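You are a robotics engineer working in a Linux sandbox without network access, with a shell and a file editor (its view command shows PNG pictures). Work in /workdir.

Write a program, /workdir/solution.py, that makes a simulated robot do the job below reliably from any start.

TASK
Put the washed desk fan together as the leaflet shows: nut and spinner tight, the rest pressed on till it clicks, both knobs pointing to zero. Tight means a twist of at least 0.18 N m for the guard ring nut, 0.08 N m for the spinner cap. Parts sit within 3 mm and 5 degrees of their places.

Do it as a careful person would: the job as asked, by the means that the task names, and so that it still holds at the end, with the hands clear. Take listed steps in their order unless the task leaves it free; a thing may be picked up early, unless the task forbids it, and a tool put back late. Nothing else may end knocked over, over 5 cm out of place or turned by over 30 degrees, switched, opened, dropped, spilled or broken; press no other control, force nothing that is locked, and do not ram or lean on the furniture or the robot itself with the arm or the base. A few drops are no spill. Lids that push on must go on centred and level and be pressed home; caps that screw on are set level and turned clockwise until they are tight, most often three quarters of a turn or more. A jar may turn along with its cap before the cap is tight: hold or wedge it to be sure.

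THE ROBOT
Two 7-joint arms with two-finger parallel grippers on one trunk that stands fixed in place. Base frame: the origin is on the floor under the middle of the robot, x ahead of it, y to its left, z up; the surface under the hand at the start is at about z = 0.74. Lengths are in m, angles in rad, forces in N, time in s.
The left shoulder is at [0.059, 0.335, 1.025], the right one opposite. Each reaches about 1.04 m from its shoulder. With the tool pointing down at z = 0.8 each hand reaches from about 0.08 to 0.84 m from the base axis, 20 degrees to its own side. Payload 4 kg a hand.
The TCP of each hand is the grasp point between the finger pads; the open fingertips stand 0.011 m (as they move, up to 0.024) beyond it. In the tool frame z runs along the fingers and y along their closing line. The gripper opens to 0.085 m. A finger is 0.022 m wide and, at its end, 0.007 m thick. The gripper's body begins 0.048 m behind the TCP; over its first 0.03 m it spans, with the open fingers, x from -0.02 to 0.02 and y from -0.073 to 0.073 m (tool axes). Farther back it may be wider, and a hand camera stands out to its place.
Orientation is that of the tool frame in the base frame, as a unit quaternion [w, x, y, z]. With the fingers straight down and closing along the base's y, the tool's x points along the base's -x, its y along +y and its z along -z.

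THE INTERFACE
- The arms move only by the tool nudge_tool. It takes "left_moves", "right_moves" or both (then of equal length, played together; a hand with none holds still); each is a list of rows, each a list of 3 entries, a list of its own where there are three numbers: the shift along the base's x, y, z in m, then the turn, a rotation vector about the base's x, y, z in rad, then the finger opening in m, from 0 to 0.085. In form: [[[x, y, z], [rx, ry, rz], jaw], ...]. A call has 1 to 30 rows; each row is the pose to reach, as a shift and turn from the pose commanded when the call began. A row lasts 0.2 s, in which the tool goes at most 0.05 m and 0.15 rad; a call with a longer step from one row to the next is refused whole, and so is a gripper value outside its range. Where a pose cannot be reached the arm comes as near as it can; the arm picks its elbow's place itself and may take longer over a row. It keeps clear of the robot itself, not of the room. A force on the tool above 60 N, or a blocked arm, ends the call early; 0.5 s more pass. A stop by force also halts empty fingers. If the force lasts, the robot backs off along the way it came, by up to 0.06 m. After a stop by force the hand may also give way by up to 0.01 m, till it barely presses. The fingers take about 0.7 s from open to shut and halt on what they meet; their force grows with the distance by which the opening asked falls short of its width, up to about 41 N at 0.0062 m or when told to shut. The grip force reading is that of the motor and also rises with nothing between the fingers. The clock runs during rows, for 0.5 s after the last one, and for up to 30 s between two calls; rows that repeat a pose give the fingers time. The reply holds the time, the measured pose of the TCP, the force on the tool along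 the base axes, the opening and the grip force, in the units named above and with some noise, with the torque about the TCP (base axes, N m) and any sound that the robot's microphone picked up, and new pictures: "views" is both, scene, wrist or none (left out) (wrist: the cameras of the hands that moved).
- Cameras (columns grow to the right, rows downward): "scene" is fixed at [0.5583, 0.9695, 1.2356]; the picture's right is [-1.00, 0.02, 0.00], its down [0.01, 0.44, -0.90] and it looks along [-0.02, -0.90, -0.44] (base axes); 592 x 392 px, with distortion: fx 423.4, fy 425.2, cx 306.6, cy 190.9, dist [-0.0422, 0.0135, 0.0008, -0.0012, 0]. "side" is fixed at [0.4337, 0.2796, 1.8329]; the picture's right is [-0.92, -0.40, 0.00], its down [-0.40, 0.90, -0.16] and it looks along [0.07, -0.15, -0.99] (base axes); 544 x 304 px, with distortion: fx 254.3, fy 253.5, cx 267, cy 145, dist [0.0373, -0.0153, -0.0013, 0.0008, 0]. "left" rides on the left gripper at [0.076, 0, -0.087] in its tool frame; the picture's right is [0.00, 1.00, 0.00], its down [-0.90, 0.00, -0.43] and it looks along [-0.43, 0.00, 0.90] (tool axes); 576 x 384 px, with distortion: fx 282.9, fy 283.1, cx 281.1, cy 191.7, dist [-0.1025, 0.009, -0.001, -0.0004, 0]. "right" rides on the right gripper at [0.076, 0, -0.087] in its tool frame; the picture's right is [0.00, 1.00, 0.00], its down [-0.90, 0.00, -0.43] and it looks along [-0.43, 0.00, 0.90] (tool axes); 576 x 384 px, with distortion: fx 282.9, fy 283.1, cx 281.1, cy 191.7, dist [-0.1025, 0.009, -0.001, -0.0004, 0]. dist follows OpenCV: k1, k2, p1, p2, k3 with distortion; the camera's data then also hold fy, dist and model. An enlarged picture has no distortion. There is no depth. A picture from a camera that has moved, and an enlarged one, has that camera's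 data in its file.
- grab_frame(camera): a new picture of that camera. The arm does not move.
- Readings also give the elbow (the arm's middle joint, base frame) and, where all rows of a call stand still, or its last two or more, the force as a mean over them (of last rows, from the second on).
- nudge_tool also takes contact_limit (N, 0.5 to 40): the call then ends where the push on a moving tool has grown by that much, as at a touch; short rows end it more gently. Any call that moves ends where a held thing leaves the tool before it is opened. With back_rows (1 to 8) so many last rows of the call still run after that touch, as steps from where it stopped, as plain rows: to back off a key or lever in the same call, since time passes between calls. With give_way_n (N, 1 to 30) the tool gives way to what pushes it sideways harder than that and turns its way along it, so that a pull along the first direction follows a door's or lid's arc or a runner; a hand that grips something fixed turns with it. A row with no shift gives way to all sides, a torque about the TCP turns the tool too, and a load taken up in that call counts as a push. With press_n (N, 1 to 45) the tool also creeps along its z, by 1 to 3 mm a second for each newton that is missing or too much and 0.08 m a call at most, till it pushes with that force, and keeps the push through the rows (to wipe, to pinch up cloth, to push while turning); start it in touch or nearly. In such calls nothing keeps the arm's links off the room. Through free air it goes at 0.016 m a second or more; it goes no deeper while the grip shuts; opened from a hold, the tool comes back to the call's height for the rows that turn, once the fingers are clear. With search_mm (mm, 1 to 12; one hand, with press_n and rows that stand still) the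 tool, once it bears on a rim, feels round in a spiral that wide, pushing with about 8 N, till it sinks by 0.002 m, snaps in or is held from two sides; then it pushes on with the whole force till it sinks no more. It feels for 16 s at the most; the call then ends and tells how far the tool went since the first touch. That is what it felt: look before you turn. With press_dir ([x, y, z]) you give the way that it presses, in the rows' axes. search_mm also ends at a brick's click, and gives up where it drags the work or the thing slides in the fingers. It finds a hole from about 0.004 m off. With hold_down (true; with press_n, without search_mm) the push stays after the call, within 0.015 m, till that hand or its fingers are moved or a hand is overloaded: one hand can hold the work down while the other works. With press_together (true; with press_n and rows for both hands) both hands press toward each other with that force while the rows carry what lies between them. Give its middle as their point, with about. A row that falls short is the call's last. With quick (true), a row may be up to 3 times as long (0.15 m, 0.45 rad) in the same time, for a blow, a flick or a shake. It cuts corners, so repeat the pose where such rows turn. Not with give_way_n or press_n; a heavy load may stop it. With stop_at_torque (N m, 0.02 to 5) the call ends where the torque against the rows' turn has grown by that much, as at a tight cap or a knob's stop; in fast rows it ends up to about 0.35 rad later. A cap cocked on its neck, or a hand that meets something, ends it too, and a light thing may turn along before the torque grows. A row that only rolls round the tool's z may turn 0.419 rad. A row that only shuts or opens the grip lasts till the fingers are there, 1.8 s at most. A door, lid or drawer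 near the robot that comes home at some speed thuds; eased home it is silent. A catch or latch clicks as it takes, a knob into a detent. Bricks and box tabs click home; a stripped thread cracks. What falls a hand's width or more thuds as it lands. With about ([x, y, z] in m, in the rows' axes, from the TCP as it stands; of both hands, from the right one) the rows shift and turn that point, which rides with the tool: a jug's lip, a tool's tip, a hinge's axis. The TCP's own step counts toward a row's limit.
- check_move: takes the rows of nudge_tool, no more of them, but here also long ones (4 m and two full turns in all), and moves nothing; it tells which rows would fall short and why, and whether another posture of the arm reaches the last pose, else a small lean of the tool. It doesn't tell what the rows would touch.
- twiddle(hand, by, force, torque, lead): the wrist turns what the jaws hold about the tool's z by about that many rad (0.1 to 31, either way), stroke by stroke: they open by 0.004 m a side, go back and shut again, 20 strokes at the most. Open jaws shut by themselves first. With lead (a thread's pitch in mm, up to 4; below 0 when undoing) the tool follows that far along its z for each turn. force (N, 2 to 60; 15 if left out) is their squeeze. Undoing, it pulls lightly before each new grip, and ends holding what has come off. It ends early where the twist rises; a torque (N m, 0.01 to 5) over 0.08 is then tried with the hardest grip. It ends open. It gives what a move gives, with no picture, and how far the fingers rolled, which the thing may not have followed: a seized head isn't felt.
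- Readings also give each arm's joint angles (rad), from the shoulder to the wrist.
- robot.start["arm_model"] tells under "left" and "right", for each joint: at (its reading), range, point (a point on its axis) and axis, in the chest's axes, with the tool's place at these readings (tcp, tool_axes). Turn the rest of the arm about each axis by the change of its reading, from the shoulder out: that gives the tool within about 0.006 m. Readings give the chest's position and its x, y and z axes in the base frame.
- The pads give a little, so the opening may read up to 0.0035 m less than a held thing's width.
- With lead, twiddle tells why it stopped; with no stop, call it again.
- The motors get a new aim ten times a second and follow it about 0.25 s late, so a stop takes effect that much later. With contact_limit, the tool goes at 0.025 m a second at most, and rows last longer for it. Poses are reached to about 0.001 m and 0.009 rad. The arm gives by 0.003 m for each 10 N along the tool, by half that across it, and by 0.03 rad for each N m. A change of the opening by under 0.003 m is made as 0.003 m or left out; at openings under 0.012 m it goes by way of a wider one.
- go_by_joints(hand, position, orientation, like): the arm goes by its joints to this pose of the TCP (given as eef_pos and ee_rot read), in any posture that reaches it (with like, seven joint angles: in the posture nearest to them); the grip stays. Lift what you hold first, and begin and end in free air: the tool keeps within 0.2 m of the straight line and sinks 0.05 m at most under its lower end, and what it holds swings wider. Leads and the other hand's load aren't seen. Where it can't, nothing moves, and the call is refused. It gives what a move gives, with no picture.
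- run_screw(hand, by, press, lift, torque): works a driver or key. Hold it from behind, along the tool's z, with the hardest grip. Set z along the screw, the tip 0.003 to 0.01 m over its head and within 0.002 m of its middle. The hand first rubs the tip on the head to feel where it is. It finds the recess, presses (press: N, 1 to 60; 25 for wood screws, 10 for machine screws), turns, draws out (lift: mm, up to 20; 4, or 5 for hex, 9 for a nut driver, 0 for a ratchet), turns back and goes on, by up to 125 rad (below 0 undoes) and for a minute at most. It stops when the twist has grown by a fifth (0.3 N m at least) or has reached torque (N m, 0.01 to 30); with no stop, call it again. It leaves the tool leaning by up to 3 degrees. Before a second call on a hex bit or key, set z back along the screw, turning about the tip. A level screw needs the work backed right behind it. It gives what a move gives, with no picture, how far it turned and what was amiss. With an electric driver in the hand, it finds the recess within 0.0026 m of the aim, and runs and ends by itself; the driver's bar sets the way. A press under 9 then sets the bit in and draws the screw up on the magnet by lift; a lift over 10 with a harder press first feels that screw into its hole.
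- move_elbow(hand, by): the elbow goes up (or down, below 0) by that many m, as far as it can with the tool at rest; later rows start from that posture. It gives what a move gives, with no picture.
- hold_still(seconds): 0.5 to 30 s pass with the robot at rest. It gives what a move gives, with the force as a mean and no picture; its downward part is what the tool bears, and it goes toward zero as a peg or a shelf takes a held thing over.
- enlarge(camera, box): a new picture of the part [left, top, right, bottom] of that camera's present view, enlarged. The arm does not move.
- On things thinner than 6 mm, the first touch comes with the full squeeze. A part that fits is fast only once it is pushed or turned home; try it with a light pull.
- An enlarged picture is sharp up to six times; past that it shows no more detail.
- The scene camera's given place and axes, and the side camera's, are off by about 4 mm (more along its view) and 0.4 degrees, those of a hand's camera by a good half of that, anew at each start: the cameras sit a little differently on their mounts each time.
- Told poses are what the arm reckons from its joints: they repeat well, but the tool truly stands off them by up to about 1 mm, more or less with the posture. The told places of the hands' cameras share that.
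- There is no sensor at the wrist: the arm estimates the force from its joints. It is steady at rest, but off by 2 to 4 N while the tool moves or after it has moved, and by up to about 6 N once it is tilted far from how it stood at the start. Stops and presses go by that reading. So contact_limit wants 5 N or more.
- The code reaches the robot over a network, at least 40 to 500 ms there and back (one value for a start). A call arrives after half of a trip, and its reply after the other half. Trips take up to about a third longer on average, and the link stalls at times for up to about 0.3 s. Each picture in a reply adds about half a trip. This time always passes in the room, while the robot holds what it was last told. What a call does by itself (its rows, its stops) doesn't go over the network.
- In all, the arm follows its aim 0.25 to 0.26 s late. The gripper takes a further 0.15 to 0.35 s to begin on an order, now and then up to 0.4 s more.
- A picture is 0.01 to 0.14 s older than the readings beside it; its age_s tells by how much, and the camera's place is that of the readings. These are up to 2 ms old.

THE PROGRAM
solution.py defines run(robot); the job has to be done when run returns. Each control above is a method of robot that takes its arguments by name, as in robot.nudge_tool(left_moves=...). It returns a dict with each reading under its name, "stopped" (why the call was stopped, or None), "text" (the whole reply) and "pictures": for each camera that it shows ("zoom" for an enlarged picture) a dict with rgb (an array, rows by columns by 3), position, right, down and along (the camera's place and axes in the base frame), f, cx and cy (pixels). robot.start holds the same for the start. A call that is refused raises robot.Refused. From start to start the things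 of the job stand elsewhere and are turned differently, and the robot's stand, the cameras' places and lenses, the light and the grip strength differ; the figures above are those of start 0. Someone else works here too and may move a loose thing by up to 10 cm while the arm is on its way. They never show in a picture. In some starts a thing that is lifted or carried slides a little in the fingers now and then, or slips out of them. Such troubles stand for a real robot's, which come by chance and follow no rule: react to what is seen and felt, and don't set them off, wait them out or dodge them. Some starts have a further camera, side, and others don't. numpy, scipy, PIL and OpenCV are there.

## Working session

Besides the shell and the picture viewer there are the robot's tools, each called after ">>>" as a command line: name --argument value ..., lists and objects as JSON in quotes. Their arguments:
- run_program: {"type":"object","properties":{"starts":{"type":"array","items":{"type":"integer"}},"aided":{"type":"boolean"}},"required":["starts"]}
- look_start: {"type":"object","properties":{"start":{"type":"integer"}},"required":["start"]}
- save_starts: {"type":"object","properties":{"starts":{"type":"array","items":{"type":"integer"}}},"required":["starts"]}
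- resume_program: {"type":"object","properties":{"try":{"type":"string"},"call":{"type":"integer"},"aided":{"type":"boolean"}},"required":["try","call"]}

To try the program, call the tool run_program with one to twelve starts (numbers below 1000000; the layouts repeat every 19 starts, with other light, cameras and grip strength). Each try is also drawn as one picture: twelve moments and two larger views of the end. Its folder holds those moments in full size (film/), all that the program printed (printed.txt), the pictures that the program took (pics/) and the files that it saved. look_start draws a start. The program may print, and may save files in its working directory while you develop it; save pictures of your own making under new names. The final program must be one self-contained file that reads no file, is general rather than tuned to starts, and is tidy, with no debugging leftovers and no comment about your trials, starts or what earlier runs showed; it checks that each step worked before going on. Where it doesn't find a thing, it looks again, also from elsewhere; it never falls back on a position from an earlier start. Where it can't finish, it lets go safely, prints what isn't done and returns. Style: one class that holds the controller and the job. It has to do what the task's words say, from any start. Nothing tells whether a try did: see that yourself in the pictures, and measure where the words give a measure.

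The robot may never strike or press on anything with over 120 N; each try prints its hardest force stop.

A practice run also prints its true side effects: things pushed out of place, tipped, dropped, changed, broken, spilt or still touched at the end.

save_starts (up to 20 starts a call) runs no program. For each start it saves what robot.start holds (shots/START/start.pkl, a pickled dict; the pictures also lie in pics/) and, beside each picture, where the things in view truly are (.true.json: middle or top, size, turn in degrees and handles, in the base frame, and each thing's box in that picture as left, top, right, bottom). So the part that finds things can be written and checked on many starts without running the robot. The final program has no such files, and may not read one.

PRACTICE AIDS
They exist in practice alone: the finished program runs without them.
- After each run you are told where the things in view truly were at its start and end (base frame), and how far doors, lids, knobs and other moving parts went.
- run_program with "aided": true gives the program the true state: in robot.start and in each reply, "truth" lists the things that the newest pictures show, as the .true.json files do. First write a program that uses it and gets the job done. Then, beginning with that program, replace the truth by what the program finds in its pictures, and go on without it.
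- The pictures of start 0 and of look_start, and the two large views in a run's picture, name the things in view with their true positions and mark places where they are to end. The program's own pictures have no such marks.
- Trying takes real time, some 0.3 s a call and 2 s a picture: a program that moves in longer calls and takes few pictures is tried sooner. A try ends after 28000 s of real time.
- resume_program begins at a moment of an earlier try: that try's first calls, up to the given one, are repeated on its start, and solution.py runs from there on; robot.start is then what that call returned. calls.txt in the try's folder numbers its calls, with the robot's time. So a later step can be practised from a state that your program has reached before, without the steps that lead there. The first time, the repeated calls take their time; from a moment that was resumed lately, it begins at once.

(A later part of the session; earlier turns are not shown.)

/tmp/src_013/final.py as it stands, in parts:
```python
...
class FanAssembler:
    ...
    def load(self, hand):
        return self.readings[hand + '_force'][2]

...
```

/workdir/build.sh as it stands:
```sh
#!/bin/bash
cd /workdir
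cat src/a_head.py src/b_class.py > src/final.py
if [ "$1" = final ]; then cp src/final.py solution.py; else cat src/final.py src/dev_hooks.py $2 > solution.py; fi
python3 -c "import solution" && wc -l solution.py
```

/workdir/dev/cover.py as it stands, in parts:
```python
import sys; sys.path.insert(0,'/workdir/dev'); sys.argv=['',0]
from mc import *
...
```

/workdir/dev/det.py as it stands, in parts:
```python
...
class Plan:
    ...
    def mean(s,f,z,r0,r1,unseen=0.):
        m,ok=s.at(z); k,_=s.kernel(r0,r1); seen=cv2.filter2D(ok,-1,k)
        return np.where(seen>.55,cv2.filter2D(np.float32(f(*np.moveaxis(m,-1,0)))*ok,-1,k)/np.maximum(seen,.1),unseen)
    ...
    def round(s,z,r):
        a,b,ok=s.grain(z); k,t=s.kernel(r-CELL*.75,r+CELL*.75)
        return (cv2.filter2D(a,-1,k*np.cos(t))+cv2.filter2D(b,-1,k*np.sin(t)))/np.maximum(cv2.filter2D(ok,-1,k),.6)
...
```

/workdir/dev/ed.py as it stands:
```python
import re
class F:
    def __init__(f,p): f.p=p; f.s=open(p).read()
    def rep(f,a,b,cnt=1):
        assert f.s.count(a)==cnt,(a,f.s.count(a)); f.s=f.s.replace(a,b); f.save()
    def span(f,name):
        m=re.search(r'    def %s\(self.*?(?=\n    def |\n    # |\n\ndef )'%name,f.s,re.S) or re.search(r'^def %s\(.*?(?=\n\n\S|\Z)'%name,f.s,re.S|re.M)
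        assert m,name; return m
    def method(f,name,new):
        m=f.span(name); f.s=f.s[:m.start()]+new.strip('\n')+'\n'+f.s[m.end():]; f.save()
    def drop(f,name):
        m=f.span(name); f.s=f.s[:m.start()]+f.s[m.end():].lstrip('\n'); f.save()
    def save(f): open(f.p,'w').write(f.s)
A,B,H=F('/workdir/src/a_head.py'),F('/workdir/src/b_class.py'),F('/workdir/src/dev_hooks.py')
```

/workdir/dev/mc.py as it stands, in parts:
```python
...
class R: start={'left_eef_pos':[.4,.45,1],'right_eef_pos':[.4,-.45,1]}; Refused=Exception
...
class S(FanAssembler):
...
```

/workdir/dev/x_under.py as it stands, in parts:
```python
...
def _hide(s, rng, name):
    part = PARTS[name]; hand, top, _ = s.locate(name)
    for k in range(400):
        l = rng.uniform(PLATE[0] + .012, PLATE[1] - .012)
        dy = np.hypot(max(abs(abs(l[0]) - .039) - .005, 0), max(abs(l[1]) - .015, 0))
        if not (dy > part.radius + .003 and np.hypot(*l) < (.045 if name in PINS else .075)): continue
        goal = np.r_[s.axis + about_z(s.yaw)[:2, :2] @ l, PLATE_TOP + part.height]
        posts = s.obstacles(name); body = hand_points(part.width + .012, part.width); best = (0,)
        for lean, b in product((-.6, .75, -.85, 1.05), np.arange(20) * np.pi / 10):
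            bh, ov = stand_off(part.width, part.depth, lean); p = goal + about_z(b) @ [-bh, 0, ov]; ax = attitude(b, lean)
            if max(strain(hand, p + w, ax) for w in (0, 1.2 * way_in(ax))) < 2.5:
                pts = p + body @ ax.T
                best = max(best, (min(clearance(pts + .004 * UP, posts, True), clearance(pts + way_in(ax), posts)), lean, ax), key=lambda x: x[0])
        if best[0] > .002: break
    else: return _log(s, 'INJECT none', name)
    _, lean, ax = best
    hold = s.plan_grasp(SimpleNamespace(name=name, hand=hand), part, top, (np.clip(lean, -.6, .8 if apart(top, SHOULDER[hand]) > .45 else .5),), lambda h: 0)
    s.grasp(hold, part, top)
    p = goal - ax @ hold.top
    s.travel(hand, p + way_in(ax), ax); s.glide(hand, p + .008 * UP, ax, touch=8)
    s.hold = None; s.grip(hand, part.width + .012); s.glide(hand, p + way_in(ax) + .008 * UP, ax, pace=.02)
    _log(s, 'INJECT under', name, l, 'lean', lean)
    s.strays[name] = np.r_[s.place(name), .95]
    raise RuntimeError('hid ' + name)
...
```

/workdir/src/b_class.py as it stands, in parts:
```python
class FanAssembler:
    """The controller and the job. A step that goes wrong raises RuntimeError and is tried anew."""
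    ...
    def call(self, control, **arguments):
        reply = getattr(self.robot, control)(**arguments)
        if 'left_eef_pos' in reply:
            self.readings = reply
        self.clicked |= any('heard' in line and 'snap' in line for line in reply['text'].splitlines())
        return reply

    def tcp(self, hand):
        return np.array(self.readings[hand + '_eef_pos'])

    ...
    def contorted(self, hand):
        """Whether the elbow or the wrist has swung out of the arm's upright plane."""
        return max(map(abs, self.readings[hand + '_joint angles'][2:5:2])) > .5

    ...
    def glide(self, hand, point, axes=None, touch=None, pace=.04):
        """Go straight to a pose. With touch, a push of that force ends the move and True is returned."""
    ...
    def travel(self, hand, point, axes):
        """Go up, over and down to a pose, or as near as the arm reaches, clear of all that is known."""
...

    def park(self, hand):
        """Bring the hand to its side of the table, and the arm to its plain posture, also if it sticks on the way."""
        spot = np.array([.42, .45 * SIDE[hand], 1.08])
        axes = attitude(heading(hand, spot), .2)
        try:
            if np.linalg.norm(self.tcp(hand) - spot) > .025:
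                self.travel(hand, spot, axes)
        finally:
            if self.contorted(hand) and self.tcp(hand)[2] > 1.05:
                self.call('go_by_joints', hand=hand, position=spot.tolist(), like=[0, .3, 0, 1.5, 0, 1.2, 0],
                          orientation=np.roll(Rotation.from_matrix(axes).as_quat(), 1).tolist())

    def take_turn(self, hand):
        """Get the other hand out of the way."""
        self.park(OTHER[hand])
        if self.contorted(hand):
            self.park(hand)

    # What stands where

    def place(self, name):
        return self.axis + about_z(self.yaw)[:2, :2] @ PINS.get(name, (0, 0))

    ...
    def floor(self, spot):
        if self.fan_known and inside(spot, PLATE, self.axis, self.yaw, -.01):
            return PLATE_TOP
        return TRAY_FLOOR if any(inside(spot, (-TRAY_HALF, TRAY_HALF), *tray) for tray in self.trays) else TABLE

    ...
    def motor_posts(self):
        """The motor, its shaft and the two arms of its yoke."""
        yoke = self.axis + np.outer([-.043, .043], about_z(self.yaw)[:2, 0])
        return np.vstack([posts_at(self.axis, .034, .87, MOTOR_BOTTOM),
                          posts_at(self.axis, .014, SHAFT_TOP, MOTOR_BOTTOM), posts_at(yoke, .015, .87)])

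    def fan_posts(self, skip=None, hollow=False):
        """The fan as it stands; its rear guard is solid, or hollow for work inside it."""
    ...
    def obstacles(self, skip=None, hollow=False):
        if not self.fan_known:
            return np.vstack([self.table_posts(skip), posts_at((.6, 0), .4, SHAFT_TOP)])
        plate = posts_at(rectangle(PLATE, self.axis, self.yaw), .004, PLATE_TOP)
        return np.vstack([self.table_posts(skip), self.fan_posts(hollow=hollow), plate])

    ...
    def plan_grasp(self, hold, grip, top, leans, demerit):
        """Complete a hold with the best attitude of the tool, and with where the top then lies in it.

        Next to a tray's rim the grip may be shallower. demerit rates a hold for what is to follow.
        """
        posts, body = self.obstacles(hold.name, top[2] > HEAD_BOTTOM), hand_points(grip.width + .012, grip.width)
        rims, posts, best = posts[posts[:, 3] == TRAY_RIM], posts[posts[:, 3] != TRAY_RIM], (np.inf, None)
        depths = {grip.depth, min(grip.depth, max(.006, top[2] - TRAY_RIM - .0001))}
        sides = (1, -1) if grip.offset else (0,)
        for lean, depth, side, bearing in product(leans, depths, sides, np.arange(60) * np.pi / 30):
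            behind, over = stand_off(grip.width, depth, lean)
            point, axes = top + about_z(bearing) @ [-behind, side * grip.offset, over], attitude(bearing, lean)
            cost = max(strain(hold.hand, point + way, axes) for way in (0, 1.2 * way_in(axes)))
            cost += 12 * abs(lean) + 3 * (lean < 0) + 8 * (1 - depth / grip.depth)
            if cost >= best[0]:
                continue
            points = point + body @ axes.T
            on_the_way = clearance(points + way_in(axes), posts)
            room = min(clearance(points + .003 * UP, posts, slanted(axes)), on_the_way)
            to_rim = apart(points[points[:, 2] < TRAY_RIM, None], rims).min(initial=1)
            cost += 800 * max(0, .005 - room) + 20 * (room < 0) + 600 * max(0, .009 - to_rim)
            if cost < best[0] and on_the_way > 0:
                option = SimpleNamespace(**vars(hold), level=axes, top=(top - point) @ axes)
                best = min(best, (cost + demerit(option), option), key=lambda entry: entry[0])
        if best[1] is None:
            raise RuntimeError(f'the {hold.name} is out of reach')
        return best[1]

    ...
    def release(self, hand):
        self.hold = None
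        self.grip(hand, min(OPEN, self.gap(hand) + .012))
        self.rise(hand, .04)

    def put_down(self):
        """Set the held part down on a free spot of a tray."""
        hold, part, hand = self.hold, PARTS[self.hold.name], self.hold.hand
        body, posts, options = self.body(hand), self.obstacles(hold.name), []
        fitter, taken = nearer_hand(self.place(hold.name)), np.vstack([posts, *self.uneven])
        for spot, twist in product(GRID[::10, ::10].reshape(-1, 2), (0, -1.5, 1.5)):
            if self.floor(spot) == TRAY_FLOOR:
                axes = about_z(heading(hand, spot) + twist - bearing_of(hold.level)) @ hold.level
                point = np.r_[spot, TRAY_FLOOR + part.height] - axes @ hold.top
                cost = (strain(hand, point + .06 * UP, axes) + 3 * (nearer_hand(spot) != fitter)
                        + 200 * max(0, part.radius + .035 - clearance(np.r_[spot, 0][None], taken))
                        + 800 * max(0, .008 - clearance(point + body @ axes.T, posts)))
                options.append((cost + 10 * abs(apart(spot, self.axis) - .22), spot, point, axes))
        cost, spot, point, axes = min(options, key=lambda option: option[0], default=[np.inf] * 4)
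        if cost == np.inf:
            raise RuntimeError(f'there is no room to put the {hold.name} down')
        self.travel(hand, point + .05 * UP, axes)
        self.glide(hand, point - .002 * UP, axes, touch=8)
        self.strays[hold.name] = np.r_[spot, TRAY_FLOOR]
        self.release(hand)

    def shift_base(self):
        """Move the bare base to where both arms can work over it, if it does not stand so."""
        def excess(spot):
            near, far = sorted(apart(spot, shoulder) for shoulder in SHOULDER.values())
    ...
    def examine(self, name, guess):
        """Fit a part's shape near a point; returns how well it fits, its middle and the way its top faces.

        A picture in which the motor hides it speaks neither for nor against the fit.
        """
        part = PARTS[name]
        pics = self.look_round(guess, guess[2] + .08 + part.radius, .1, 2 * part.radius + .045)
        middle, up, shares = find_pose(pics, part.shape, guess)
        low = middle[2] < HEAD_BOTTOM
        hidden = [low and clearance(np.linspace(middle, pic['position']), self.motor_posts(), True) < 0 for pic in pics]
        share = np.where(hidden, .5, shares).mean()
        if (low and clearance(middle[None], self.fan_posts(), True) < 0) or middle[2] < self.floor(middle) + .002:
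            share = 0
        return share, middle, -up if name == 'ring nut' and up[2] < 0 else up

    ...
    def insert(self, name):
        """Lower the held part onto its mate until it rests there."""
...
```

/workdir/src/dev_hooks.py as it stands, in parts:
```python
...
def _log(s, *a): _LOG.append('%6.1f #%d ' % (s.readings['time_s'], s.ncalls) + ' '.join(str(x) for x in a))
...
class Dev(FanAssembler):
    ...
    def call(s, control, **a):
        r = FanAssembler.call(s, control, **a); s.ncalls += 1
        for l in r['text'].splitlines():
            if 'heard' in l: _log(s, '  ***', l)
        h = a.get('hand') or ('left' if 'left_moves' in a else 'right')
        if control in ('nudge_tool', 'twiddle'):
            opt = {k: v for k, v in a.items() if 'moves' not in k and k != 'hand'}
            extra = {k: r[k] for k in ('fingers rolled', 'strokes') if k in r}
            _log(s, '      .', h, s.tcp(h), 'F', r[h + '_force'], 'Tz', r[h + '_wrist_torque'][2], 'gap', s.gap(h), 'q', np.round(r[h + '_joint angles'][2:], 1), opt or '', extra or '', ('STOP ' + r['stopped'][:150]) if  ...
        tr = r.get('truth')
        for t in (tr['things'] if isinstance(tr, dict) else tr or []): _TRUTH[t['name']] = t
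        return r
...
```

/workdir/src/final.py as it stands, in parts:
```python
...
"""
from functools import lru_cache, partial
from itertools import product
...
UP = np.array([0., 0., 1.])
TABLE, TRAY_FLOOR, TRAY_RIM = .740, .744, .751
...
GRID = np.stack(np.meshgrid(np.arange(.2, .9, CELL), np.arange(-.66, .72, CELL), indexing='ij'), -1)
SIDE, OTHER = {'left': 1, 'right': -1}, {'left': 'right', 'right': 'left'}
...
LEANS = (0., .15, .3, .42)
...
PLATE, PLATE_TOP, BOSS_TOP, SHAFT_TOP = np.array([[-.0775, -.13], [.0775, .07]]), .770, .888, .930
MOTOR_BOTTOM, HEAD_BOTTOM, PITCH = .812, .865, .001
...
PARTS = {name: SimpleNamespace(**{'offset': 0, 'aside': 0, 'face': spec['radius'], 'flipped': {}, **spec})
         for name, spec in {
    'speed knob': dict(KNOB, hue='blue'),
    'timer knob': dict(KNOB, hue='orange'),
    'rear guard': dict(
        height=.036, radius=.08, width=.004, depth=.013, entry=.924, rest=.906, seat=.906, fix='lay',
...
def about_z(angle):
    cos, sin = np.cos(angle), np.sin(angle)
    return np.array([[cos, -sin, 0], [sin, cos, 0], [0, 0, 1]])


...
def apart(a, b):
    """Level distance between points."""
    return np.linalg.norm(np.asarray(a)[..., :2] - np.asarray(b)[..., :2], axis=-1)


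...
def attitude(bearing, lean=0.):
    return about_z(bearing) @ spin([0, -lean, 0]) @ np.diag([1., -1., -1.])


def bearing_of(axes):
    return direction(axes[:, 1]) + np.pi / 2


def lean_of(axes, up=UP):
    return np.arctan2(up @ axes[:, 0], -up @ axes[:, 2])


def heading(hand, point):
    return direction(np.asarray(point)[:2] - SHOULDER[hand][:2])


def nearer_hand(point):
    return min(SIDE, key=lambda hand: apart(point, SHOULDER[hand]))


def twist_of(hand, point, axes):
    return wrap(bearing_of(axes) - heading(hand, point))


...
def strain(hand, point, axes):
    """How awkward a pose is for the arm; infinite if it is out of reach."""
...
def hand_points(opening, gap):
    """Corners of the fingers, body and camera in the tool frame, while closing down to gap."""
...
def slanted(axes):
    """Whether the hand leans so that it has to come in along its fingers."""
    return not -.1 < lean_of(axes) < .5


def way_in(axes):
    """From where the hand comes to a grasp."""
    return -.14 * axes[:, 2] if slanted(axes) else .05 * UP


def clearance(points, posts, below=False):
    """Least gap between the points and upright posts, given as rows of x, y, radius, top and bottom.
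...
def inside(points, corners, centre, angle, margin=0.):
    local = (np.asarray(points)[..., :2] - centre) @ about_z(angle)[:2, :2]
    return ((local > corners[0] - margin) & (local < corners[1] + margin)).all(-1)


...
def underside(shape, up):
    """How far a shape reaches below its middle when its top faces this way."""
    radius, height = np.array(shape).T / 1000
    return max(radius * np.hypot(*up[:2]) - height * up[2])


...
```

```bash
cd /workdir && cat > /tmp/e.py <<'EOF'
import sys; sys.path.insert(0,'/workdir/dev')
from ed import *
A.rep("from functools import","from contextlib import suppress\nfrom functools import")
B.method('park','''
    def park(self, hand):
        """Bring the hand to its side of the table; the arm is straightened out even if it sticks on the way."""
        spot = np.array([.42, .45 * SIDE[hand], 1.08])
        axes = attitude(heading(hand, spot), .2)
        try:
            if np.linalg.norm(self.tcp(hand) - spot) > .025:
                self.travel(hand, spot, axes)
        finally:
            if self.contorted(hand) and self.tcp(hand)[2] > 1.05:
                self.straighten(hand, spot, axes)

    def straighten(self, hand, point, axes):
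        """Raise the elbow and go to a pose in the arm's plain posture, as far as the robot finds a way."""
        with suppress(self.robot.Refused):
            self.call('move_elbow', hand=hand, by=.3)
        with suppress(self.robot.Refused):
            self.call('go_by_joints', hand=hand, position=point.tolist(), like=[0, .3, 0, 1.5, 0, 1.2, 0],
                      orientation=np.roll(Rotation.from_matrix(axes).as_quat(), 1).tolist())
''')
B.method('put_down','''
    def put_down(self):
        """Set the held part down on a free spot of a tray. A leaning hand stays twisted to the side it is on."""
        hold, part, hand = self.hold, PARTS[self.hold.name], self.hold.hand
        body, posts, options = self.body(hand), self.obstacles(hold.name), []
        fitter, taken = nearer_hand(self.place(hold.name)), np.vstack([posts, *self.uneven])
        side = np.copysign(1.5, twist_of(hand, self.tcp(hand), self.axes(hand)))
        for spot, twist in product(GRID[::10, ::10].reshape(-1, 2), (0, side, -side)):
            if self.floor(spot) == TRAY_FLOOR:
                axes = about_z(heading(hand, spot) + twist - bearing_of(hold.level)) @ hold.level
                point = np.r_[spot, TRAY_FLOOR + part.height] - axes @ hold.top
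                cost = (strain(hand, point + .06 * UP, axes) + 4 * abs(lean_of(axes) * (twist - side))
                        + 3 * (nearer_hand(spot) != fitter)
                        + 200 * max(0, part.radius + .035 - clearance(np.r_[spot, 0][None], taken))
                        + 800 * max(0, .008 - clearance(point + body @ axes.T, posts)))
                options.append((cost + 10 * abs(apart(spot, self.axis) - .22), spot, point, axes))
        cost, spot, point, axes = min(options, key=lambda option: option[0], default=[np.inf] * 4)
        if cost == np.inf:
            raise RuntimeError(f'there is no room to put the {hold.name} down')
        self.travel(hand, point + .05 * UP, axes)
        self.glide(hand, point - .002 * UP, axes, touch=8)
        self.strays[hold.name] = np.r_[spot, TRAY_FLOOR]
        self.release(hand)
''')
H.rep('''        r = FanAssembler.call(s, control, **a); s.ncalls += 1
''','''        try: r = FanAssembler.call(s, control, **a); s.ncalls += 1
        except s.robot.Refused as e: _log(s, '!! REFUSED', control, e); raise
        if control in ('move_elbow', 'go_by_joints'): _log(s, '  POSTURE', control, np.round(r[a['hand'] + '_joint angles'], 1), s.tcp(a['hand']), r['stopped'])
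''')
EOF
python3 /tmp/e.py && ./build.sh x dev/x_under.py
```

```text
1641 solution.py
```

>>> run_program --starts '[97,102,96,100]' --aided true

```text
start 97: the program ran to its end; ended at 275 s after 154 calls; force stops 0; side effects: none; picture: runs/039_start97/film.png
truly, at the start (base frame, m): desk fan base middle [0.725, 0.142, 0.835], turned -111.0 degrees; rear fan guard middle [0.735, 0.466, 0.762], turned -178.0 degrees; fan rotor middle [0.583, -0.118, 0.758], turned -160.0 degrees; speed knob middle [0.608, 0.498, 0.752], turned -80.0 degrees; timer knob middle [0.614, 0.35, 0.752], turned -11.0 degrees; guard ring nut middle [0.75, 0.332, 0.751], turned -60.0 degrees; spinner cap middle [0.552, -0.27, 0.752], turned 116.0 degrees; front fan guard middle [0.724, -0.198, 0.771], turned -90.0 degrees; hub cover middle [0.539, 0.321, 0.753], turned 97.0 degrees; fan drying tray middle [0.663, -0.167, 0.745], turned -90.0 degrees; fan drying tray middle [0.673, 0.431, 0.745], turned -88.0 degrees
truly, at the end (base frame, m): desk fan base middle [0.618, 0.08, 0.835], turned -111.0 degrees; rear fan guard middle [0.735, 0.466, 0.762], turned -178.0 degrees; fan rotor middle [0.583, -0.118, 0.758], turned -160.0 degrees; speed knob middle [0.6, 0.418, 0.752], turned 34.0 degrees; timer knob middle [0.614, 0.35, 0.752], turned -11.0 degrees; guard ring nut middle [0.75, 0.332, 0.751], turned -60.0 degrees; spinner cap middle [0.552, -0.27, 0.752], turned 116.0 degrees; front fan guard middle [0.724, -0.198, 0.771], turned -90.0 degrees; hub cover middle [0.539, 0.321, 0.753], turned 97.0 degrees; fan drying tray middle [0.673, 0.431, 0.745], turned -88.0 degrees
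Trouble: the left arm does not reach where it should
Trouble: the left arm does not reach where it should
Trouble: the left arm does not reach where it should
Trouble: the left arm does not reach where it should
Giving up: too much.
Not done: speed knob, timer knob, rear guard, ring nut, rotor, spinner, front guard, hub cover.

start 102: the program ran to its end; ended at 1079 s after 470 calls; force stops 0; side effects: none; picture: runs/039_start102/film.png
truly, at the start (base frame, m): desk fan base middle [0.646, -0.004, 0.835], turned 39.0 degrees; rear fan guard middle [0.637, 0.351, 0.762], turned 177.0 degrees; fan rotor middle [0.493, -0.255, 0.758], turned -156.0 degrees; speed knob middle [0.481, 0.396, 0.752], turned -151.0 degrees; timer knob middle [0.599, 0.212, 0.752], turned 151.0 degrees; guard ring nut middle [0.531, 0.219, 0.751], turned -89.0 degrees; spinner cap middle [0.471, -0.375, 0.752], turned -86.0 degrees; front fan guard middle [0.639, -0.325, 0.771], turned -86.0 degrees; hub cover middle [0.438, 0.291, 0.753], turned 93.0 degrees; fan drying tray middle [0.576, -0.298, 0.745], turned -86.0 degrees; fan drying tray middle [0.575, 0.294, 0.745], turned -89.0 degrees
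truly, at the end (base frame, m): desk fan base middle [0.586, 0.02, 0.835], turned 38.0 degrees; rear fan guard middle [0.637, 0.351, 0.762], turned 177.0 degrees; fan rotor middle [0.493, -0.255, 0.758], turned -156.0 degrees; speed knob middle [0.593, -0.055, 0.779], turned 37.0 degrees; timer knob middle [0.542, 0.06, 0.778], turned 107.0 degrees; guard ring nut middle [0.531, 0.219, 0.751], turned -89.0 degrees; spinner cap middle [0.471, -0.375, 0.752], turned -86.0 degrees; front fan guard middle [0.639, -0.325, 0.771], turned -86.0 degrees; hub cover middle [0.438, 0.291, 0.753], turned 93.0 degrees; green toddler t-shirt middle [0.6, 0.569, 0.762], its own corners (two of the hem, then the upper outer ends) [[0.645, 0.513, 0.756], [0.614, 0.516, 0.741], [0.628, 0.573, 0.741], [0.496, 0.516, 0.741]], the middle of its top edge [0.584, 0.604, 0.744], 23% lying open; fan drying tray middle [0.576, -0.298, 0.745], turned -86.0 degrees; fan drying tray middle [0.575, 0.294, 0.745], turned -89.0 degrees
Trouble: the left arm does not reach where it should
Trouble: hid timer knob
Trouble: the fingers met something beside the timer knob
Trouble: the fingers met something beside the timer knob
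Trouble: the fingers met something beside the timer knob
Giving up: too much.
Not done: timer knob, rear guard, ring nut, rotor, spinner, front guard, hub cover.

start 96: the program ran to its end; ended at 2761 s after 1234 calls; force stops 0; side effects: none; picture: runs/039_start96/film.png
truly, at the start (base frame, m): desk fan base middle [0.543, 0.161, 0.835], turned -168.0 degrees; rear fan guard middle [0.585, 0.463, 0.762], turned 180.0 degrees; fan rotor middle [0.443, -0.09, 0.758], turned -156.0 degrees; speed knob middle [0.467, 0.539, 0.752], turned -16.0 degrees; timer knob middle [0.425, 0.357, 0.752], turned -171.0 degrees; guard ring nut middle [0.553, 0.333, 0.751], turned -89.0 degrees; spinner cap middle [0.417, -0.229, 0.752], turned 51.0 degrees; front fan guard middle [0.589, -0.157, 0.771], turned -86.0 degrees; hub cover middle [0.389, 0.515, 0.753], turned 94.0 degrees; fan drying tray middle [0.522, 0.43, 0.745], turned -90.0 degrees; fan drying tray middle [0.526, -0.131, 0.745], turned -86.0 degrees; green toddler t-shirt middle [0.55, 0.719, 0.762], its own corners (two of the hem, then the upper outer ends) [[0.596, 0.663, 0.756], [0.564, 0.666, 0.741], [0.579, 0.723, 0.741], [0.446, 0.666, 0.741]], the middle of its top edge [0.534, 0.754, 0.744], 23% lying open
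truly, at the end (base frame, m): desk fan base middle [0.543, 0.164, 0.835], turned -168.0 degrees; rear fan guard middle [0.55, 0.134, 0.888], turned 137.0 degrees; fan rotor middle [0.541, 0.419, 0.758], turned -107.0 degrees; speed knob middle [0.569, 0.235, 0.779], turned -168.0 degrees; timer knob middle [0.491, 0.218, 0.779], turned -168.0 degrees; guard ring nut middle [0.55, 0.135, 0.886], turned -78.0 degrees; spinner cap middle [0.503, 0.185, 0.784], turned 172.0 degrees; front fan guard middle [0.589, -0.157, 0.771], turned -86.0 degrees; hub cover middle [0.389, 0.515, 0.753], turned 94.0 degrees; fan drying tray middle [0.522, 0.43, 0.745], turned -90.0 degrees; green toddler t-shirt middle [0.55, 0.719, 0.762], its own corners (two of the hem, then the upper outer ends) [[0.596, 0.663, 0.756], [0.564, 0.666, 0.741], [0.579, 0.723, 0.741], [0.446, 0.666, 0.741]], the middle of its top edge [0.534, 0.754, 0.744], 23% lying open
Trouble: hid speed knob
Trouble: the left arm does not reach where it should
Trouble: hid ring nut
Trouble: hid spinner
Trouble: the fingers did not close on the spinner
Trouble: the fingers met something beside the spinner
Trouble: the spinner is nowhere to be seen
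Trouble: the fingers met something beside the spinner
Giving up: too much.
Not done: rotor, spinner, front guard, hub cover.

start 100: the program ran to its end; ended at 1242 s after 674 calls; force stops 0; side effects: none; picture: runs/039_start100/film.png
truly, at the start (base frame, m): desk fan base middle [0.588, -0.043, 0.835], turned -84.0 degrees; rear fan guard middle [0.635, 0.313, 0.762], turned 180.0 degrees; fan rotor middle [0.496, -0.23, 0.758], turned -160.0 degrees; speed knob middle [0.503, 0.375, 0.752], turned -111.0 degrees; timer knob middle [0.671, 0.09, 0.748], turned 91.0 degrees; guard ring nut middle [0.554, 0.187, 0.751], turned -137.0 degrees; spinner cap middle [0.443, -0.389, 0.752], turned -174.0 degrees; front fan guard middle [0.638, -0.308, 0.771], turned -90.0 degrees; hub cover middle [0.457, 0.21, 0.753], turned -90.0 degrees; fan drying tray middle [0.572, 0.28, 0.745], turned -90.0 degrees; fan drying tray middle [0.577, -0.277, 0.745], turned -90.0 degrees
truly, at the end (base frame, m): desk fan base middle [0.592, -0.044, 0.835], turned -85.0 degrees; rear fan guard middle [0.621, -0.041, 0.888], turned 129.0 degrees; fan rotor middle [0.621, -0.041, 0.907], turned -144.0 degrees; speed knob middle [0.524, -0.011, 0.779], turned -86.0 degrees; timer knob middle [0.532, -0.09, 0.779], turned -85.0 degrees; guard ring nut middle [0.621, -0.042, 0.886], turned -38.0 degrees; spinner cap middle [0.621, -0.042, 0.931], turned -150.0 degrees; front fan guard middle [0.621, -0.041, 0.928], turned -54.0 degrees; hub cover middle [0.621, -0.041, 0.957], turned -49.0 degrees; green toddler t-shirt middle [0.6, 0.569, 0.762], its own corners (two of the hem, then the upper outer ends) [[0.645, 0.513, 0.756], [0.614, 0.516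, 0.741], [0.628, 0.573, 0.741], [0.496, 0.516, 0.741]], the middle of its top edge [0.584, 0.604, 0.744], 23% lying open; fan drying tray middle [0.572, 0.28, 0.745], turned -90.0 degrees; fan drying tray middle [0.577, -0.277, 0.745], turned -90.0 degrees
truly, parts that move: red gift box right inner wall turns from 90 (shut) to 0 (open) degrees: 0 at the start, 0 to 0 on the way, 0 at the end
Trouble: hid speed knob
Trouble: the fingers did not close on the timer knob
Trouble: the left arm does not reach where it should
Trouble: the fingers did not close on the spinner
Trouble: the left arm does not reach where it should
The fan is assembled.
```

```bash
cd /workdir && cp dev/final_v2.py solution.py; for r in 97 102 96 100; do echo "== $r"; grep -E "INJECT|plan lean -?(0\.[5-9]|1)|FOUND|!!" runs/039_start$r/log.txt | sed -E 's/ top .*//; s/RuntimeError//' | cut -c1-125; done; grep -h POSTURE runs/039_start*/log.txt | sed -E 's/  +/ /g' | cut -c1-130 | head -8; grep -c POSTURE runs/039_start*/log.txt
```

```text
== 97
 177.1 #106   plan lean 0.80 twist -0.61
 205.8 #120 !! REFUSED go_by_joints it found no way there; nothing moved
 212.6 #124 !! put_down ('the left arm does not reach where it should')
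 219.5 #127 !! REFUSED go_by_joints it found no way there; nothing moved
 226.3 #131 !! put_down ('the left arm does not reach where it should')
 233.1 #134 !! REFUSED go_by_joints it found no way there; nothing moved
 239.9 #138 !! put_down ('the left arm does not reach where it should')
 246.8 #141 !! REFUSED go_by_joints it found no way there; nothing moved
== 102
 210.5 #112   plan lean 0.50 twist 0.89
 311.3 #149   FOUND speed knob [0.6806 0.2197 0.7526] tilt 1 r 0.213 TRUE [0.681, 0.22, 0.752] 0
 434.3 #219   plan lean 0.80 twist -0.62
 467.8 #230 INJECT under timer knob [-0.0092  0.0311] lean 1.05
 652.6 #301   FOUND timer knob [0.5419 0.0643 0.7787] tilt 1 r 0.035 TRUE [0.542, 0.064, 0.778] 0
 652.6 #301   plan lean -0.60 twist 2.18
 682.3 #309 !! fetch ('the fingers met something beside the timer knob')
 827.2 #371   FOUND timer knob [0.5419 0.0613 0.7787] tilt 1 r 0.033 TRUE [0.542, 0.061, 0.778] 0
 827.2 #371   plan lean -0.60 twist 2.29
 859.2 #381 !! fetch ('the fingers met something beside the timer knob')
1038.4 #456   FOUND timer knob [0.5421 0.0605 0.7783] tilt 1 r 0.032 TRUE [0.542, 0.061, 0.778] 0
1066.0 #464 !! fetch ('the fingers met something beside the timer knob')
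== 96
 165.7 #92   plan lean 0.80 twist 0.89
 202.5 #105 INJECT under speed knob [-0.0095  0.0366] lean 1.05
 409.1 #190   FOUND speed knob [0.5672 0.1003 0.7794] tilt 1 r 0.036 TRUE [0.567, 0.1, 0.778] 0
 409.1 #190   plan lean -0.60 twist -1.35
 528.5 #234   FOUND speed knob [0.4587 0.4227 0.753 ] tilt 1 r 0.305 TRUE [0.459, 0.422, 0.752] 0
 676.7 #314   plan lean 0.50 twist 1.18
 793.2 #360   FOUND timer knob [0.4808 0.3602 0.753 ] tilt 1 r 0.237 TRUE [0.481, 0.36, 0.752] 0
 962.1 #461   plan lean -0.60 twist 1.04
 995.0 #472 INJECT under ring nut [-0.0027 -0.0522] lean -0.85
1200.5 #550   FOUND ring nut [0.5416 0.1857 0.7774] tilt 1 r 0.051 TRUE [0.542, 0.185, 0.777] 0
1200.5 #550   plan lean 1.05 twist -0.97
1320.7 #593   FOUND ring nut [0.5576 0.3865 0.7513] tilt 0 r 0.251 TRUE [0.558, 0.386, 0.751] 0
1453.4 #672   plan lean -0.60 twist -0.59
1491.6 #686 INJECT under spinner [ 0.0267 -0.0679] lean -0.85
1892.2 #858   FOUND spinner [0.5882 0.1389 0.8996] tilt 73 r 0.040 TRUE [0.503, 0.185, 0.784] 85
1965.6 #891   FOUND rotor [0.5401 0.42   0.7587] tilt 2 r 0.286 TRUE [0.541, 0.419, 0.758] 0
2091.9 #941   FOUND spinner [0.5822 0.1423 0.9728] tilt 102 r 0.034 TRUE [0.503, 0.185, 0.784] 85
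2111.6 #949 !! fetch ('the fingers did not close on the spinner')
2215.7 #997   FOUND spinner [0.5603 0.0737 0.7491] tilt 85 r 0.062 TRUE [0.503, 0.185, 0.784] 85
2245.0 #1006 !! fetch ('the fingers met something beside the spinner')
2603.2 #1169 !! recover ('the spinner is nowhere to be seen')
2711.0 #1216   FOUND spinner [0.5594 0.0737 0.7497] tilt 85 r 0.062 TRUE [0.503, 0.185, 0.784] 85
2744.9 #1226 !! fetch ('the fingers met something beside the spinner')
== 100
 145.9 #88   plan lean 0.50 twist -0.73
 177.8 #99 INJECT under speed knob [ 0.0036 -0.0445] lean 0.75
 281.2 #139   FOUND speed knob [ 0.5832 -0.0463  0.7783] tilt 0 r 0.037 TRUE [0.583, -0.046, 0.778] 0
 281.2 #139   plan lean -0.60 twist 2.12
 368.7 #171   FOUND speed knob [ 0.48   -0.3424  0.752 ] tilt 1 r 0.333 TRUE [0.48, -0.342, 0.752] 0
 501.8 #249   plan lean 0.80 twist 0.27
 703.2 #367   plan lean 0.80 twist -0.77
 732.4 #381 !! REFUSED go_by_joints it found no way there; nothing moved
 789.0 #404   FOUND ring nut [0.621  0.2229 0.7514] tilt 0 r 0.264 TRUE [0.621, 0.223, 0.751] 0
 914.1 #481   plan lean 0.50 twist 1.10
1049.8 #576   plan lean -0.60 twist 0.40
1125.0 #614   FOUND hub cover [0.6406 0.2191 0.7525] tilt 2 r 0.261 TRUE [0.64, 0.219, 0.753] 0
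 17.1 #7 POSTURE move_elbow [-1. 0. -0.7 1.7 0. 1.2 -0. ] [ 0.4206 -0.4491 1.0795] None
 19.8 #8 POSTURE go_by_joints [-0.6 0. -0.3 1.7 0. 1.2 -0. ] [ 0.4198 -0.4501 1.0795] None
 191.6 #104 POSTURE move_elbow [ 1.3 -0.1 1.5 1.8 -3. -1.2 3. ] [0.4196 0.4498 1.0798] None
 204.9 #105 POSTURE go_by_joints [ 0.1 0. 0.4 1.8 -0. 1.2 0. ] [0.42 0.4495 1.0799] None
 256.4 #126 POSTURE move_elbow [-0.9 0. -0.6 1.7 0. 1.2 -0. ] [ 0.4205 -0.4504 1.0798] None
 259.1 #127 POSTURE go_by_joints [-0.6 0. -0.3 1.7 0. 1.2 -0. ] [ 0.4202 -0.4502 1.08 ] None
 381.6 #174 POSTURE move_elbow [-1.4 0.1 -1.2 1.7 0.1 1.2 -0.1] [ 0.4201 -0.4506 1.0798] None
 385.7 #175 POSTURE go_by_joints [-0.5 0. -0.2 1.7 0. 1.2 -0. ] [ 0.4195 -0.4497 1.0801] None
runs/039_start100/log.txt:23
runs/039_start102/log.txt:32
runs/039_start96/log.txt:226
runs/039_start97/log.txt:6
```

```bash
cd /workdir && for r in 102 96; do grep -B2 -E "met something" runs/039_start$r/log.txt | grep -E ' \. ' | sed -E 's/  +/ /g' | cut -c1-120; echo; done
```

```text
 677.3 #308 . left [0.5327 0.1496 0.9155] F [-0.5, 3.0, 1.3] Tz 0.11 gap 0.0397 q [-0.2 1.7 -0.7 0.9 -1.3] 
 682.3 #309 . left [0.5415 0.0973 0.8393] F [-1.7, 1.3, 1.5] Tz 0.22 gap 0.0397 q [-0.2 1.8 -0.8 0.6 -1.2] {'contact_lim
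 854.1 #380 . left [0.5245 0.1461 0.9155] F [-1.5, 0.7, 0.9] Tz 0.24 gap 0.0397 q [ 0. 1.8 -0.8 0.8 -1.2] 
 859.2 #381 . left [0.5364 0.0923 0.8386] F [-1.0, 4.5, 2.0] Tz 0.11 gap 0.0397 q [-0.1 1.9 -1. 0.6 -1.1] {'contact_limi
1061.5 #463 . left [0.5226 0.1037 0.9342] F [-1.6, -0.4, 2.2] Tz 0.21 gap 0.0403 q [-0.2 1.7 -0.2 0.8 -2.2] 
1066.0 #464 . left [0.5332 0.0827 0.8576] F [-1.7, 4.0, 0.1] Tz 0.15 gap 0.0403 q [-0.2 1.7 -0.2 0.6 -2.2] {'contact_lim

2239.3 #1005 . left [0.5713 0.0269 0.9025] F [2.1, 2.8, 0.8] Tz 0.31 gap 0.04 q [ 0.3 0.8 -0. 1.6 0.8] 
2245.0 #1006 . left [0.5631 0.0593 0.7961] F [1.3, 0.3, 1.0] Tz 0.14 gap 0.04 q [ 0.3 1.1 -0. 1.3 0.8] {'contact_limit':
2739.1 #1225 . left [0.569 0.027 0.9024] F [0.4, -1.4, 1.6] Tz 0.21 gap 0.04 q [0.3 0.8 0. 1.6 0.8] 
2744.9 #1226 . left [0.5627 0.0598 0.7961] F [3.1, -0.6, 2.3] Tz 0.25 gap 0.04 q [ 0.3 1.1 -0. 1.3 0.8] {'contact_limit'
```

```bash
cd /workdir && cat > /tmp/e.py <<'EOF'
import sys; sys.path.insert(0,'/workdir/dev')
from ed import *
B.drop('straighten')
B.method('park','''
    def park(self, hand):
        """Bring the hand to its side of the table; the arm is straightened out even if it sticks on the way."""
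        spot = np.array([.42, .45 * SIDE[hand], 1.08])
        axes = attitude(heading(hand, spot), .2)
        try:
            if np.linalg.norm(self.tcp(hand) - spot) > .025:
                self.travel(hand, spot, axes)
        finally:
            if self.contorted(hand) and self.tcp(hand)[2] > 1.05:
                with suppress(self.robot.Refused):
                    self.call('go_by_joints', hand=hand, position=spot.tolist(), like=[0, .3, 0, 1.5, 0, 1.2, 0],
                              orientation=np.roll(Rotation.from_matrix(axes).as_quat(), 1).tolist())
''')
B.rep('''            on_the_way = clearance(points + way_in(axes), posts)
            room = min(clearance(points + .003 * UP, posts, slanted(axes)), on_the_way)
''','''            way = np.outer(np.arange(0, .6, .1) if slanted(axes) else 0, way_in(axes)) + .003 * UP
            at_start = clearance(points + way_in(axes), posts)
            room = min(at_start, *(clearance(points + step, posts, slanted(axes)) for step in way))
''')
B.rep("if cost < best[0] and on_the_way > 0:","if cost < best[0] and at_start > 0:")
B.rep('''        share = np.where(hidden, .5, shares).mean()
        if (low and clearance(middle[None], self.fan_posts(), True) < 0) or middle[2] < self.floor(middle) + .002:
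            share = 0
''','''        floor = PLATE_TOP if inside(middle, PLATE, self.axis, self.yaw) else self.floor(middle)
        buried = middle[2] < floor + .002 or (low and clearance(middle[None], self.fan_posts(), True) < 0)
        share = 0 if buried else np.where(hidden, .5, shares).mean()
''')
EOF
python3 /tmp/e.py && sed -n '/def park/,/def take_turn/p' src/b_class.py && sed -i 's/(np.clip(lean, -.6, .8 if apart(top, SHOULDER\[hand\]) > .45 else .5),), lambda h: 0/(np.clip(lean, -.6, .6),), lambda h: 3 * abs(twist_of(hand, top, h.level) - np.copysign(1.5, twist_of(hand, goal, ax)))/; s/for w in (0, 1.2 \* way_in(ax))) < 2.5/for w in (0, 1.2 * way_in(ax))) < 1.2/' dev/x_under.py && ./build.sh x dev/x_under.py && python3 - <<'EOF'
import sys,time; sys.path.insert(0,'/workdir/dev'); sys.argv=['',0]
from mc import *
s=S(R()); s.fan_known=True; s.yaw=np.radians(38); s.axis=np.array([.568,.043]); s.placed=['speed knob']
s.trays=[(np.array([.576,-.298]),.07),(np.array([.575,.294]),.02)]
part=PARTS['timer knob']; top=np.array([.542,.0643,.787])
for hand in SIDE:
    t=time.time(); h=s.plan_grasp(SimpleNamespace(name='timer knob',hand=hand),part,top,(*LEANS,-.3,-.6,.75,-.85,1.05),lambda h:0)
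    pts=top-h.level@h.top+hand_points(part.width+.012,part.width)@h.level.T
    print(hand,round(lean_of(h.level),2),round(twist_of(hand,top,h.level),2),min(clearance(pts+k*way_in(h.level),s.motor_posts(),True) for k in np.linspace(0,1,40)),time.time()-t)
EOF
```

```text
    def park(self, hand):
        """Bring the hand to its side of the table; the arm is straightened out even if it sticks on the way."""
        spot = np.array([.42, .45 * SIDE[hand], 1.08])
        axes = attitude(heading(hand, spot), .2)
        try:
            if np.linalg.norm(self.tcp(hand) - spot) > .025:
                self.travel(hand, spot, axes)
        finally:
            if self.contorted(hand) and self.tcp(hand)[2] > 1.05:
                with suppress(self.robot.Refused):
                    self.call('go_by_joints', hand=hand, position=spot.tolist(), like=[0, .3, 0, 1.5, 0, 1.2, 0],
                              orientation=np.roll(Rotation.from_matrix(axes).as_quat(), 1).tolist())

    def take_turn(self, hand):
1636 solution.py
left 0.75 -0.54 0.0019913438656743443 0.4642455577850342
right 0.75 -1.42 0.001636912594050289 0.396775484085083
```

```bash
cd /workdir && cat > /tmp/hs.py <<'EOF'
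import sys,pickle,glob; sys.path.insert(0,'/workdir/src')
from final import *
rows=[]
for f in sorted(glob.glob('runs/03[789]_*/rec.pkl')):
    st=None
    for r in pickle.load(open(f,'rb')):
        if r['who']=='stray': st=r
        if r['who']=='pose' and r['t']:
            s=FanAssembler(SimpleNamespace(start={})); s.axis,s.yaw,s.trays,s.placed,s.fan_known=st['axis'],st['yaw'],st['trays'],st['placed'],True
            m,up,sh=r['r']; low=m[2]<HEAD_BOTTOM
            hid=[low and clearance(np.linspace(m,p['position']),s.motor_posts(),True)<0 for p in r['pics']]
            floor=PLATE_TOP if inside(m,PLATE,s.axis,s.yaw) else s.floor(m)
            if m[2]<floor+.002 or (low and clearance(m[None],s.fan_posts(),True)<0): continue
            gap=m[2]-underside(PARTS[r['nm']].shape,up)-floor
            rows.append((np.linalg.norm(m-r['t']['centre'])<.005,r['nm'],np.round(sh,2).tolist(),int(sum(hid)),round(float(np.where(hid,.5,sh).mean()),2),round(float(m[2]),3),round(float(apart(m,s.axis)),3),round(float(gap),3)))
print(len(rows))
for ok in (True,False):
    print('true' if ok else 'false')
    for x in sorted([x for x in rows if x[0]==ok and ((ok and x[4]<.8) or (not ok and x[4]>.5))],key=lambda x:x[4]): print('  ',*x[1:])
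EOF
python3 /tmp/hs.py
```

```text
134
true
   hub cover [0.33, 0.24, 0.9] 0 0.49 0.786 0.074 -0.002
   hub cover [0.32, 0.34, 0.85] 0 0.5 0.783 0.072 -0.005
   hub cover [0.31, 0.36, 0.88] 0 0.51 0.783 0.072 -0.005
   hub cover [0.53, 0.32, 0.71] 0 0.52 0.788 0.074 -0.001
   spinner [0.63, 0.3, 0.68] 0 0.54 0.779 0.07 0.0
   hub cover [0.41, 0.33, 0.87] 0 0.54 0.786 0.074 -0.002
   timer knob [0.14, 0.54, 0.58] 1 0.54 0.779 0.046 -0.006
   hub cover [0.61, 0.6, 0.27] 1 0.57 0.779 0.06 -0.002
   spinner [0.67, 0.44, 0.64] 0 0.58 0.778 0.07 0.0
   spinner [0.75, 0.5, 0.56] 0 0.6 0.778 0.062 0.0
   spinner [0.68, 0.5, 0.63] 0 0.61 0.779 0.07 0.001
   hub cover [0.87, 0.77, 0.22] 0 0.62 0.779 0.074 -0.002
   ring nut [0.57, 0.57, 0.91] 0 0.69 0.777 0.063 -0.0
   timer knob [0.8, 0.25, 0.82] 1 0.7 0.779 0.033 -0.0
   hub cover [0.27, 0.73, 0.87] 1 0.7 0.779 0.074 -0.001
   timer knob [0.81, 0.32, 0.78] 1 0.7 0.779 0.035 -0.0
   ring nut [0.92, 0.6, 0.58] 0 0.7 0.777 0.051 0.0
   timer knob [0.88, 0.24, 0.79] 1 0.72 0.779 0.032 0.0
   timer knob [0.9, 0.27, 0.76] 1 0.72 0.779 0.033 -0.0
   speed knob [0.1, 0.82, 0.84] 1 0.72 0.779 0.036 0.001
   timer knob [0.91, 0.22, 0.81] 1 0.74 0.779 0.032 0.0
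   timer knob [0.75, 0.42, 0.97] 1 0.74 0.778 0.044 -0.001
   speed knob [0.97, 0.03, 0.75] 1 0.74 0.778 0.037 -0.0
   timer knob [0.92, 0.31, 0.78] 1 0.74 0.778 0.032 -0.0
   timer knob [0.8, 0.01, 0.94] 1 0.75 0.779 0.035 -0.0
   speed knob [0.0, 0.92, 0.84] 1 0.75 0.779 0.044 -0.0
   rotor [0.74, 0.75, 0.77] 0 0.75 0.758 0.294 -0.0
   ring nut [0.72, 0.64, 0.93] 0 0.76 0.787 0.079 -0.0
   rotor [0.72, 0.76, 0.8] 0 0.76 0.759 0.286 0.0
   spinner [0.82, 0.79, 0.75] 0 0.79 0.752 0.219 -0.001
   speed knob [0.99, 0.17, 0.88] 1 0.79 0.779 0.041 -0.0
   ring nut [0.94, 0.92, 0.42] 1 0.79 0.777 0.066 -0.0
false
   spinner [0.31, 0.58, 0.65] 0 0.51 0.759 0.097 0.004
   spinner [0.41, 0.36, 0.77] 0 0.51 0.811 0.092 0.057
   spinner [0.74, 0.36, 0.43] 0 0.51 0.762 0.099 0.008
   spinner [0.34, 0.67, 0.56] 0 0.52 0.759 0.097 0.005
   spinner [0.59, 0.39, 0.62] 0 0.53 0.973 0.026 0.188
   spinner [0.86, 0.32, 0.43] 0 0.54 0.768 0.078 0.012
   spinner [0.7, 0.71, 0.24] 0 0.55 0.76 0.11 0.004
   spinner [0.39, 0.71, 0.6] 0 0.56 0.9 0.04 0.114
   spinner [0.77, 0.39, 0.54] 0 0.57 0.973 0.034 0.189
```

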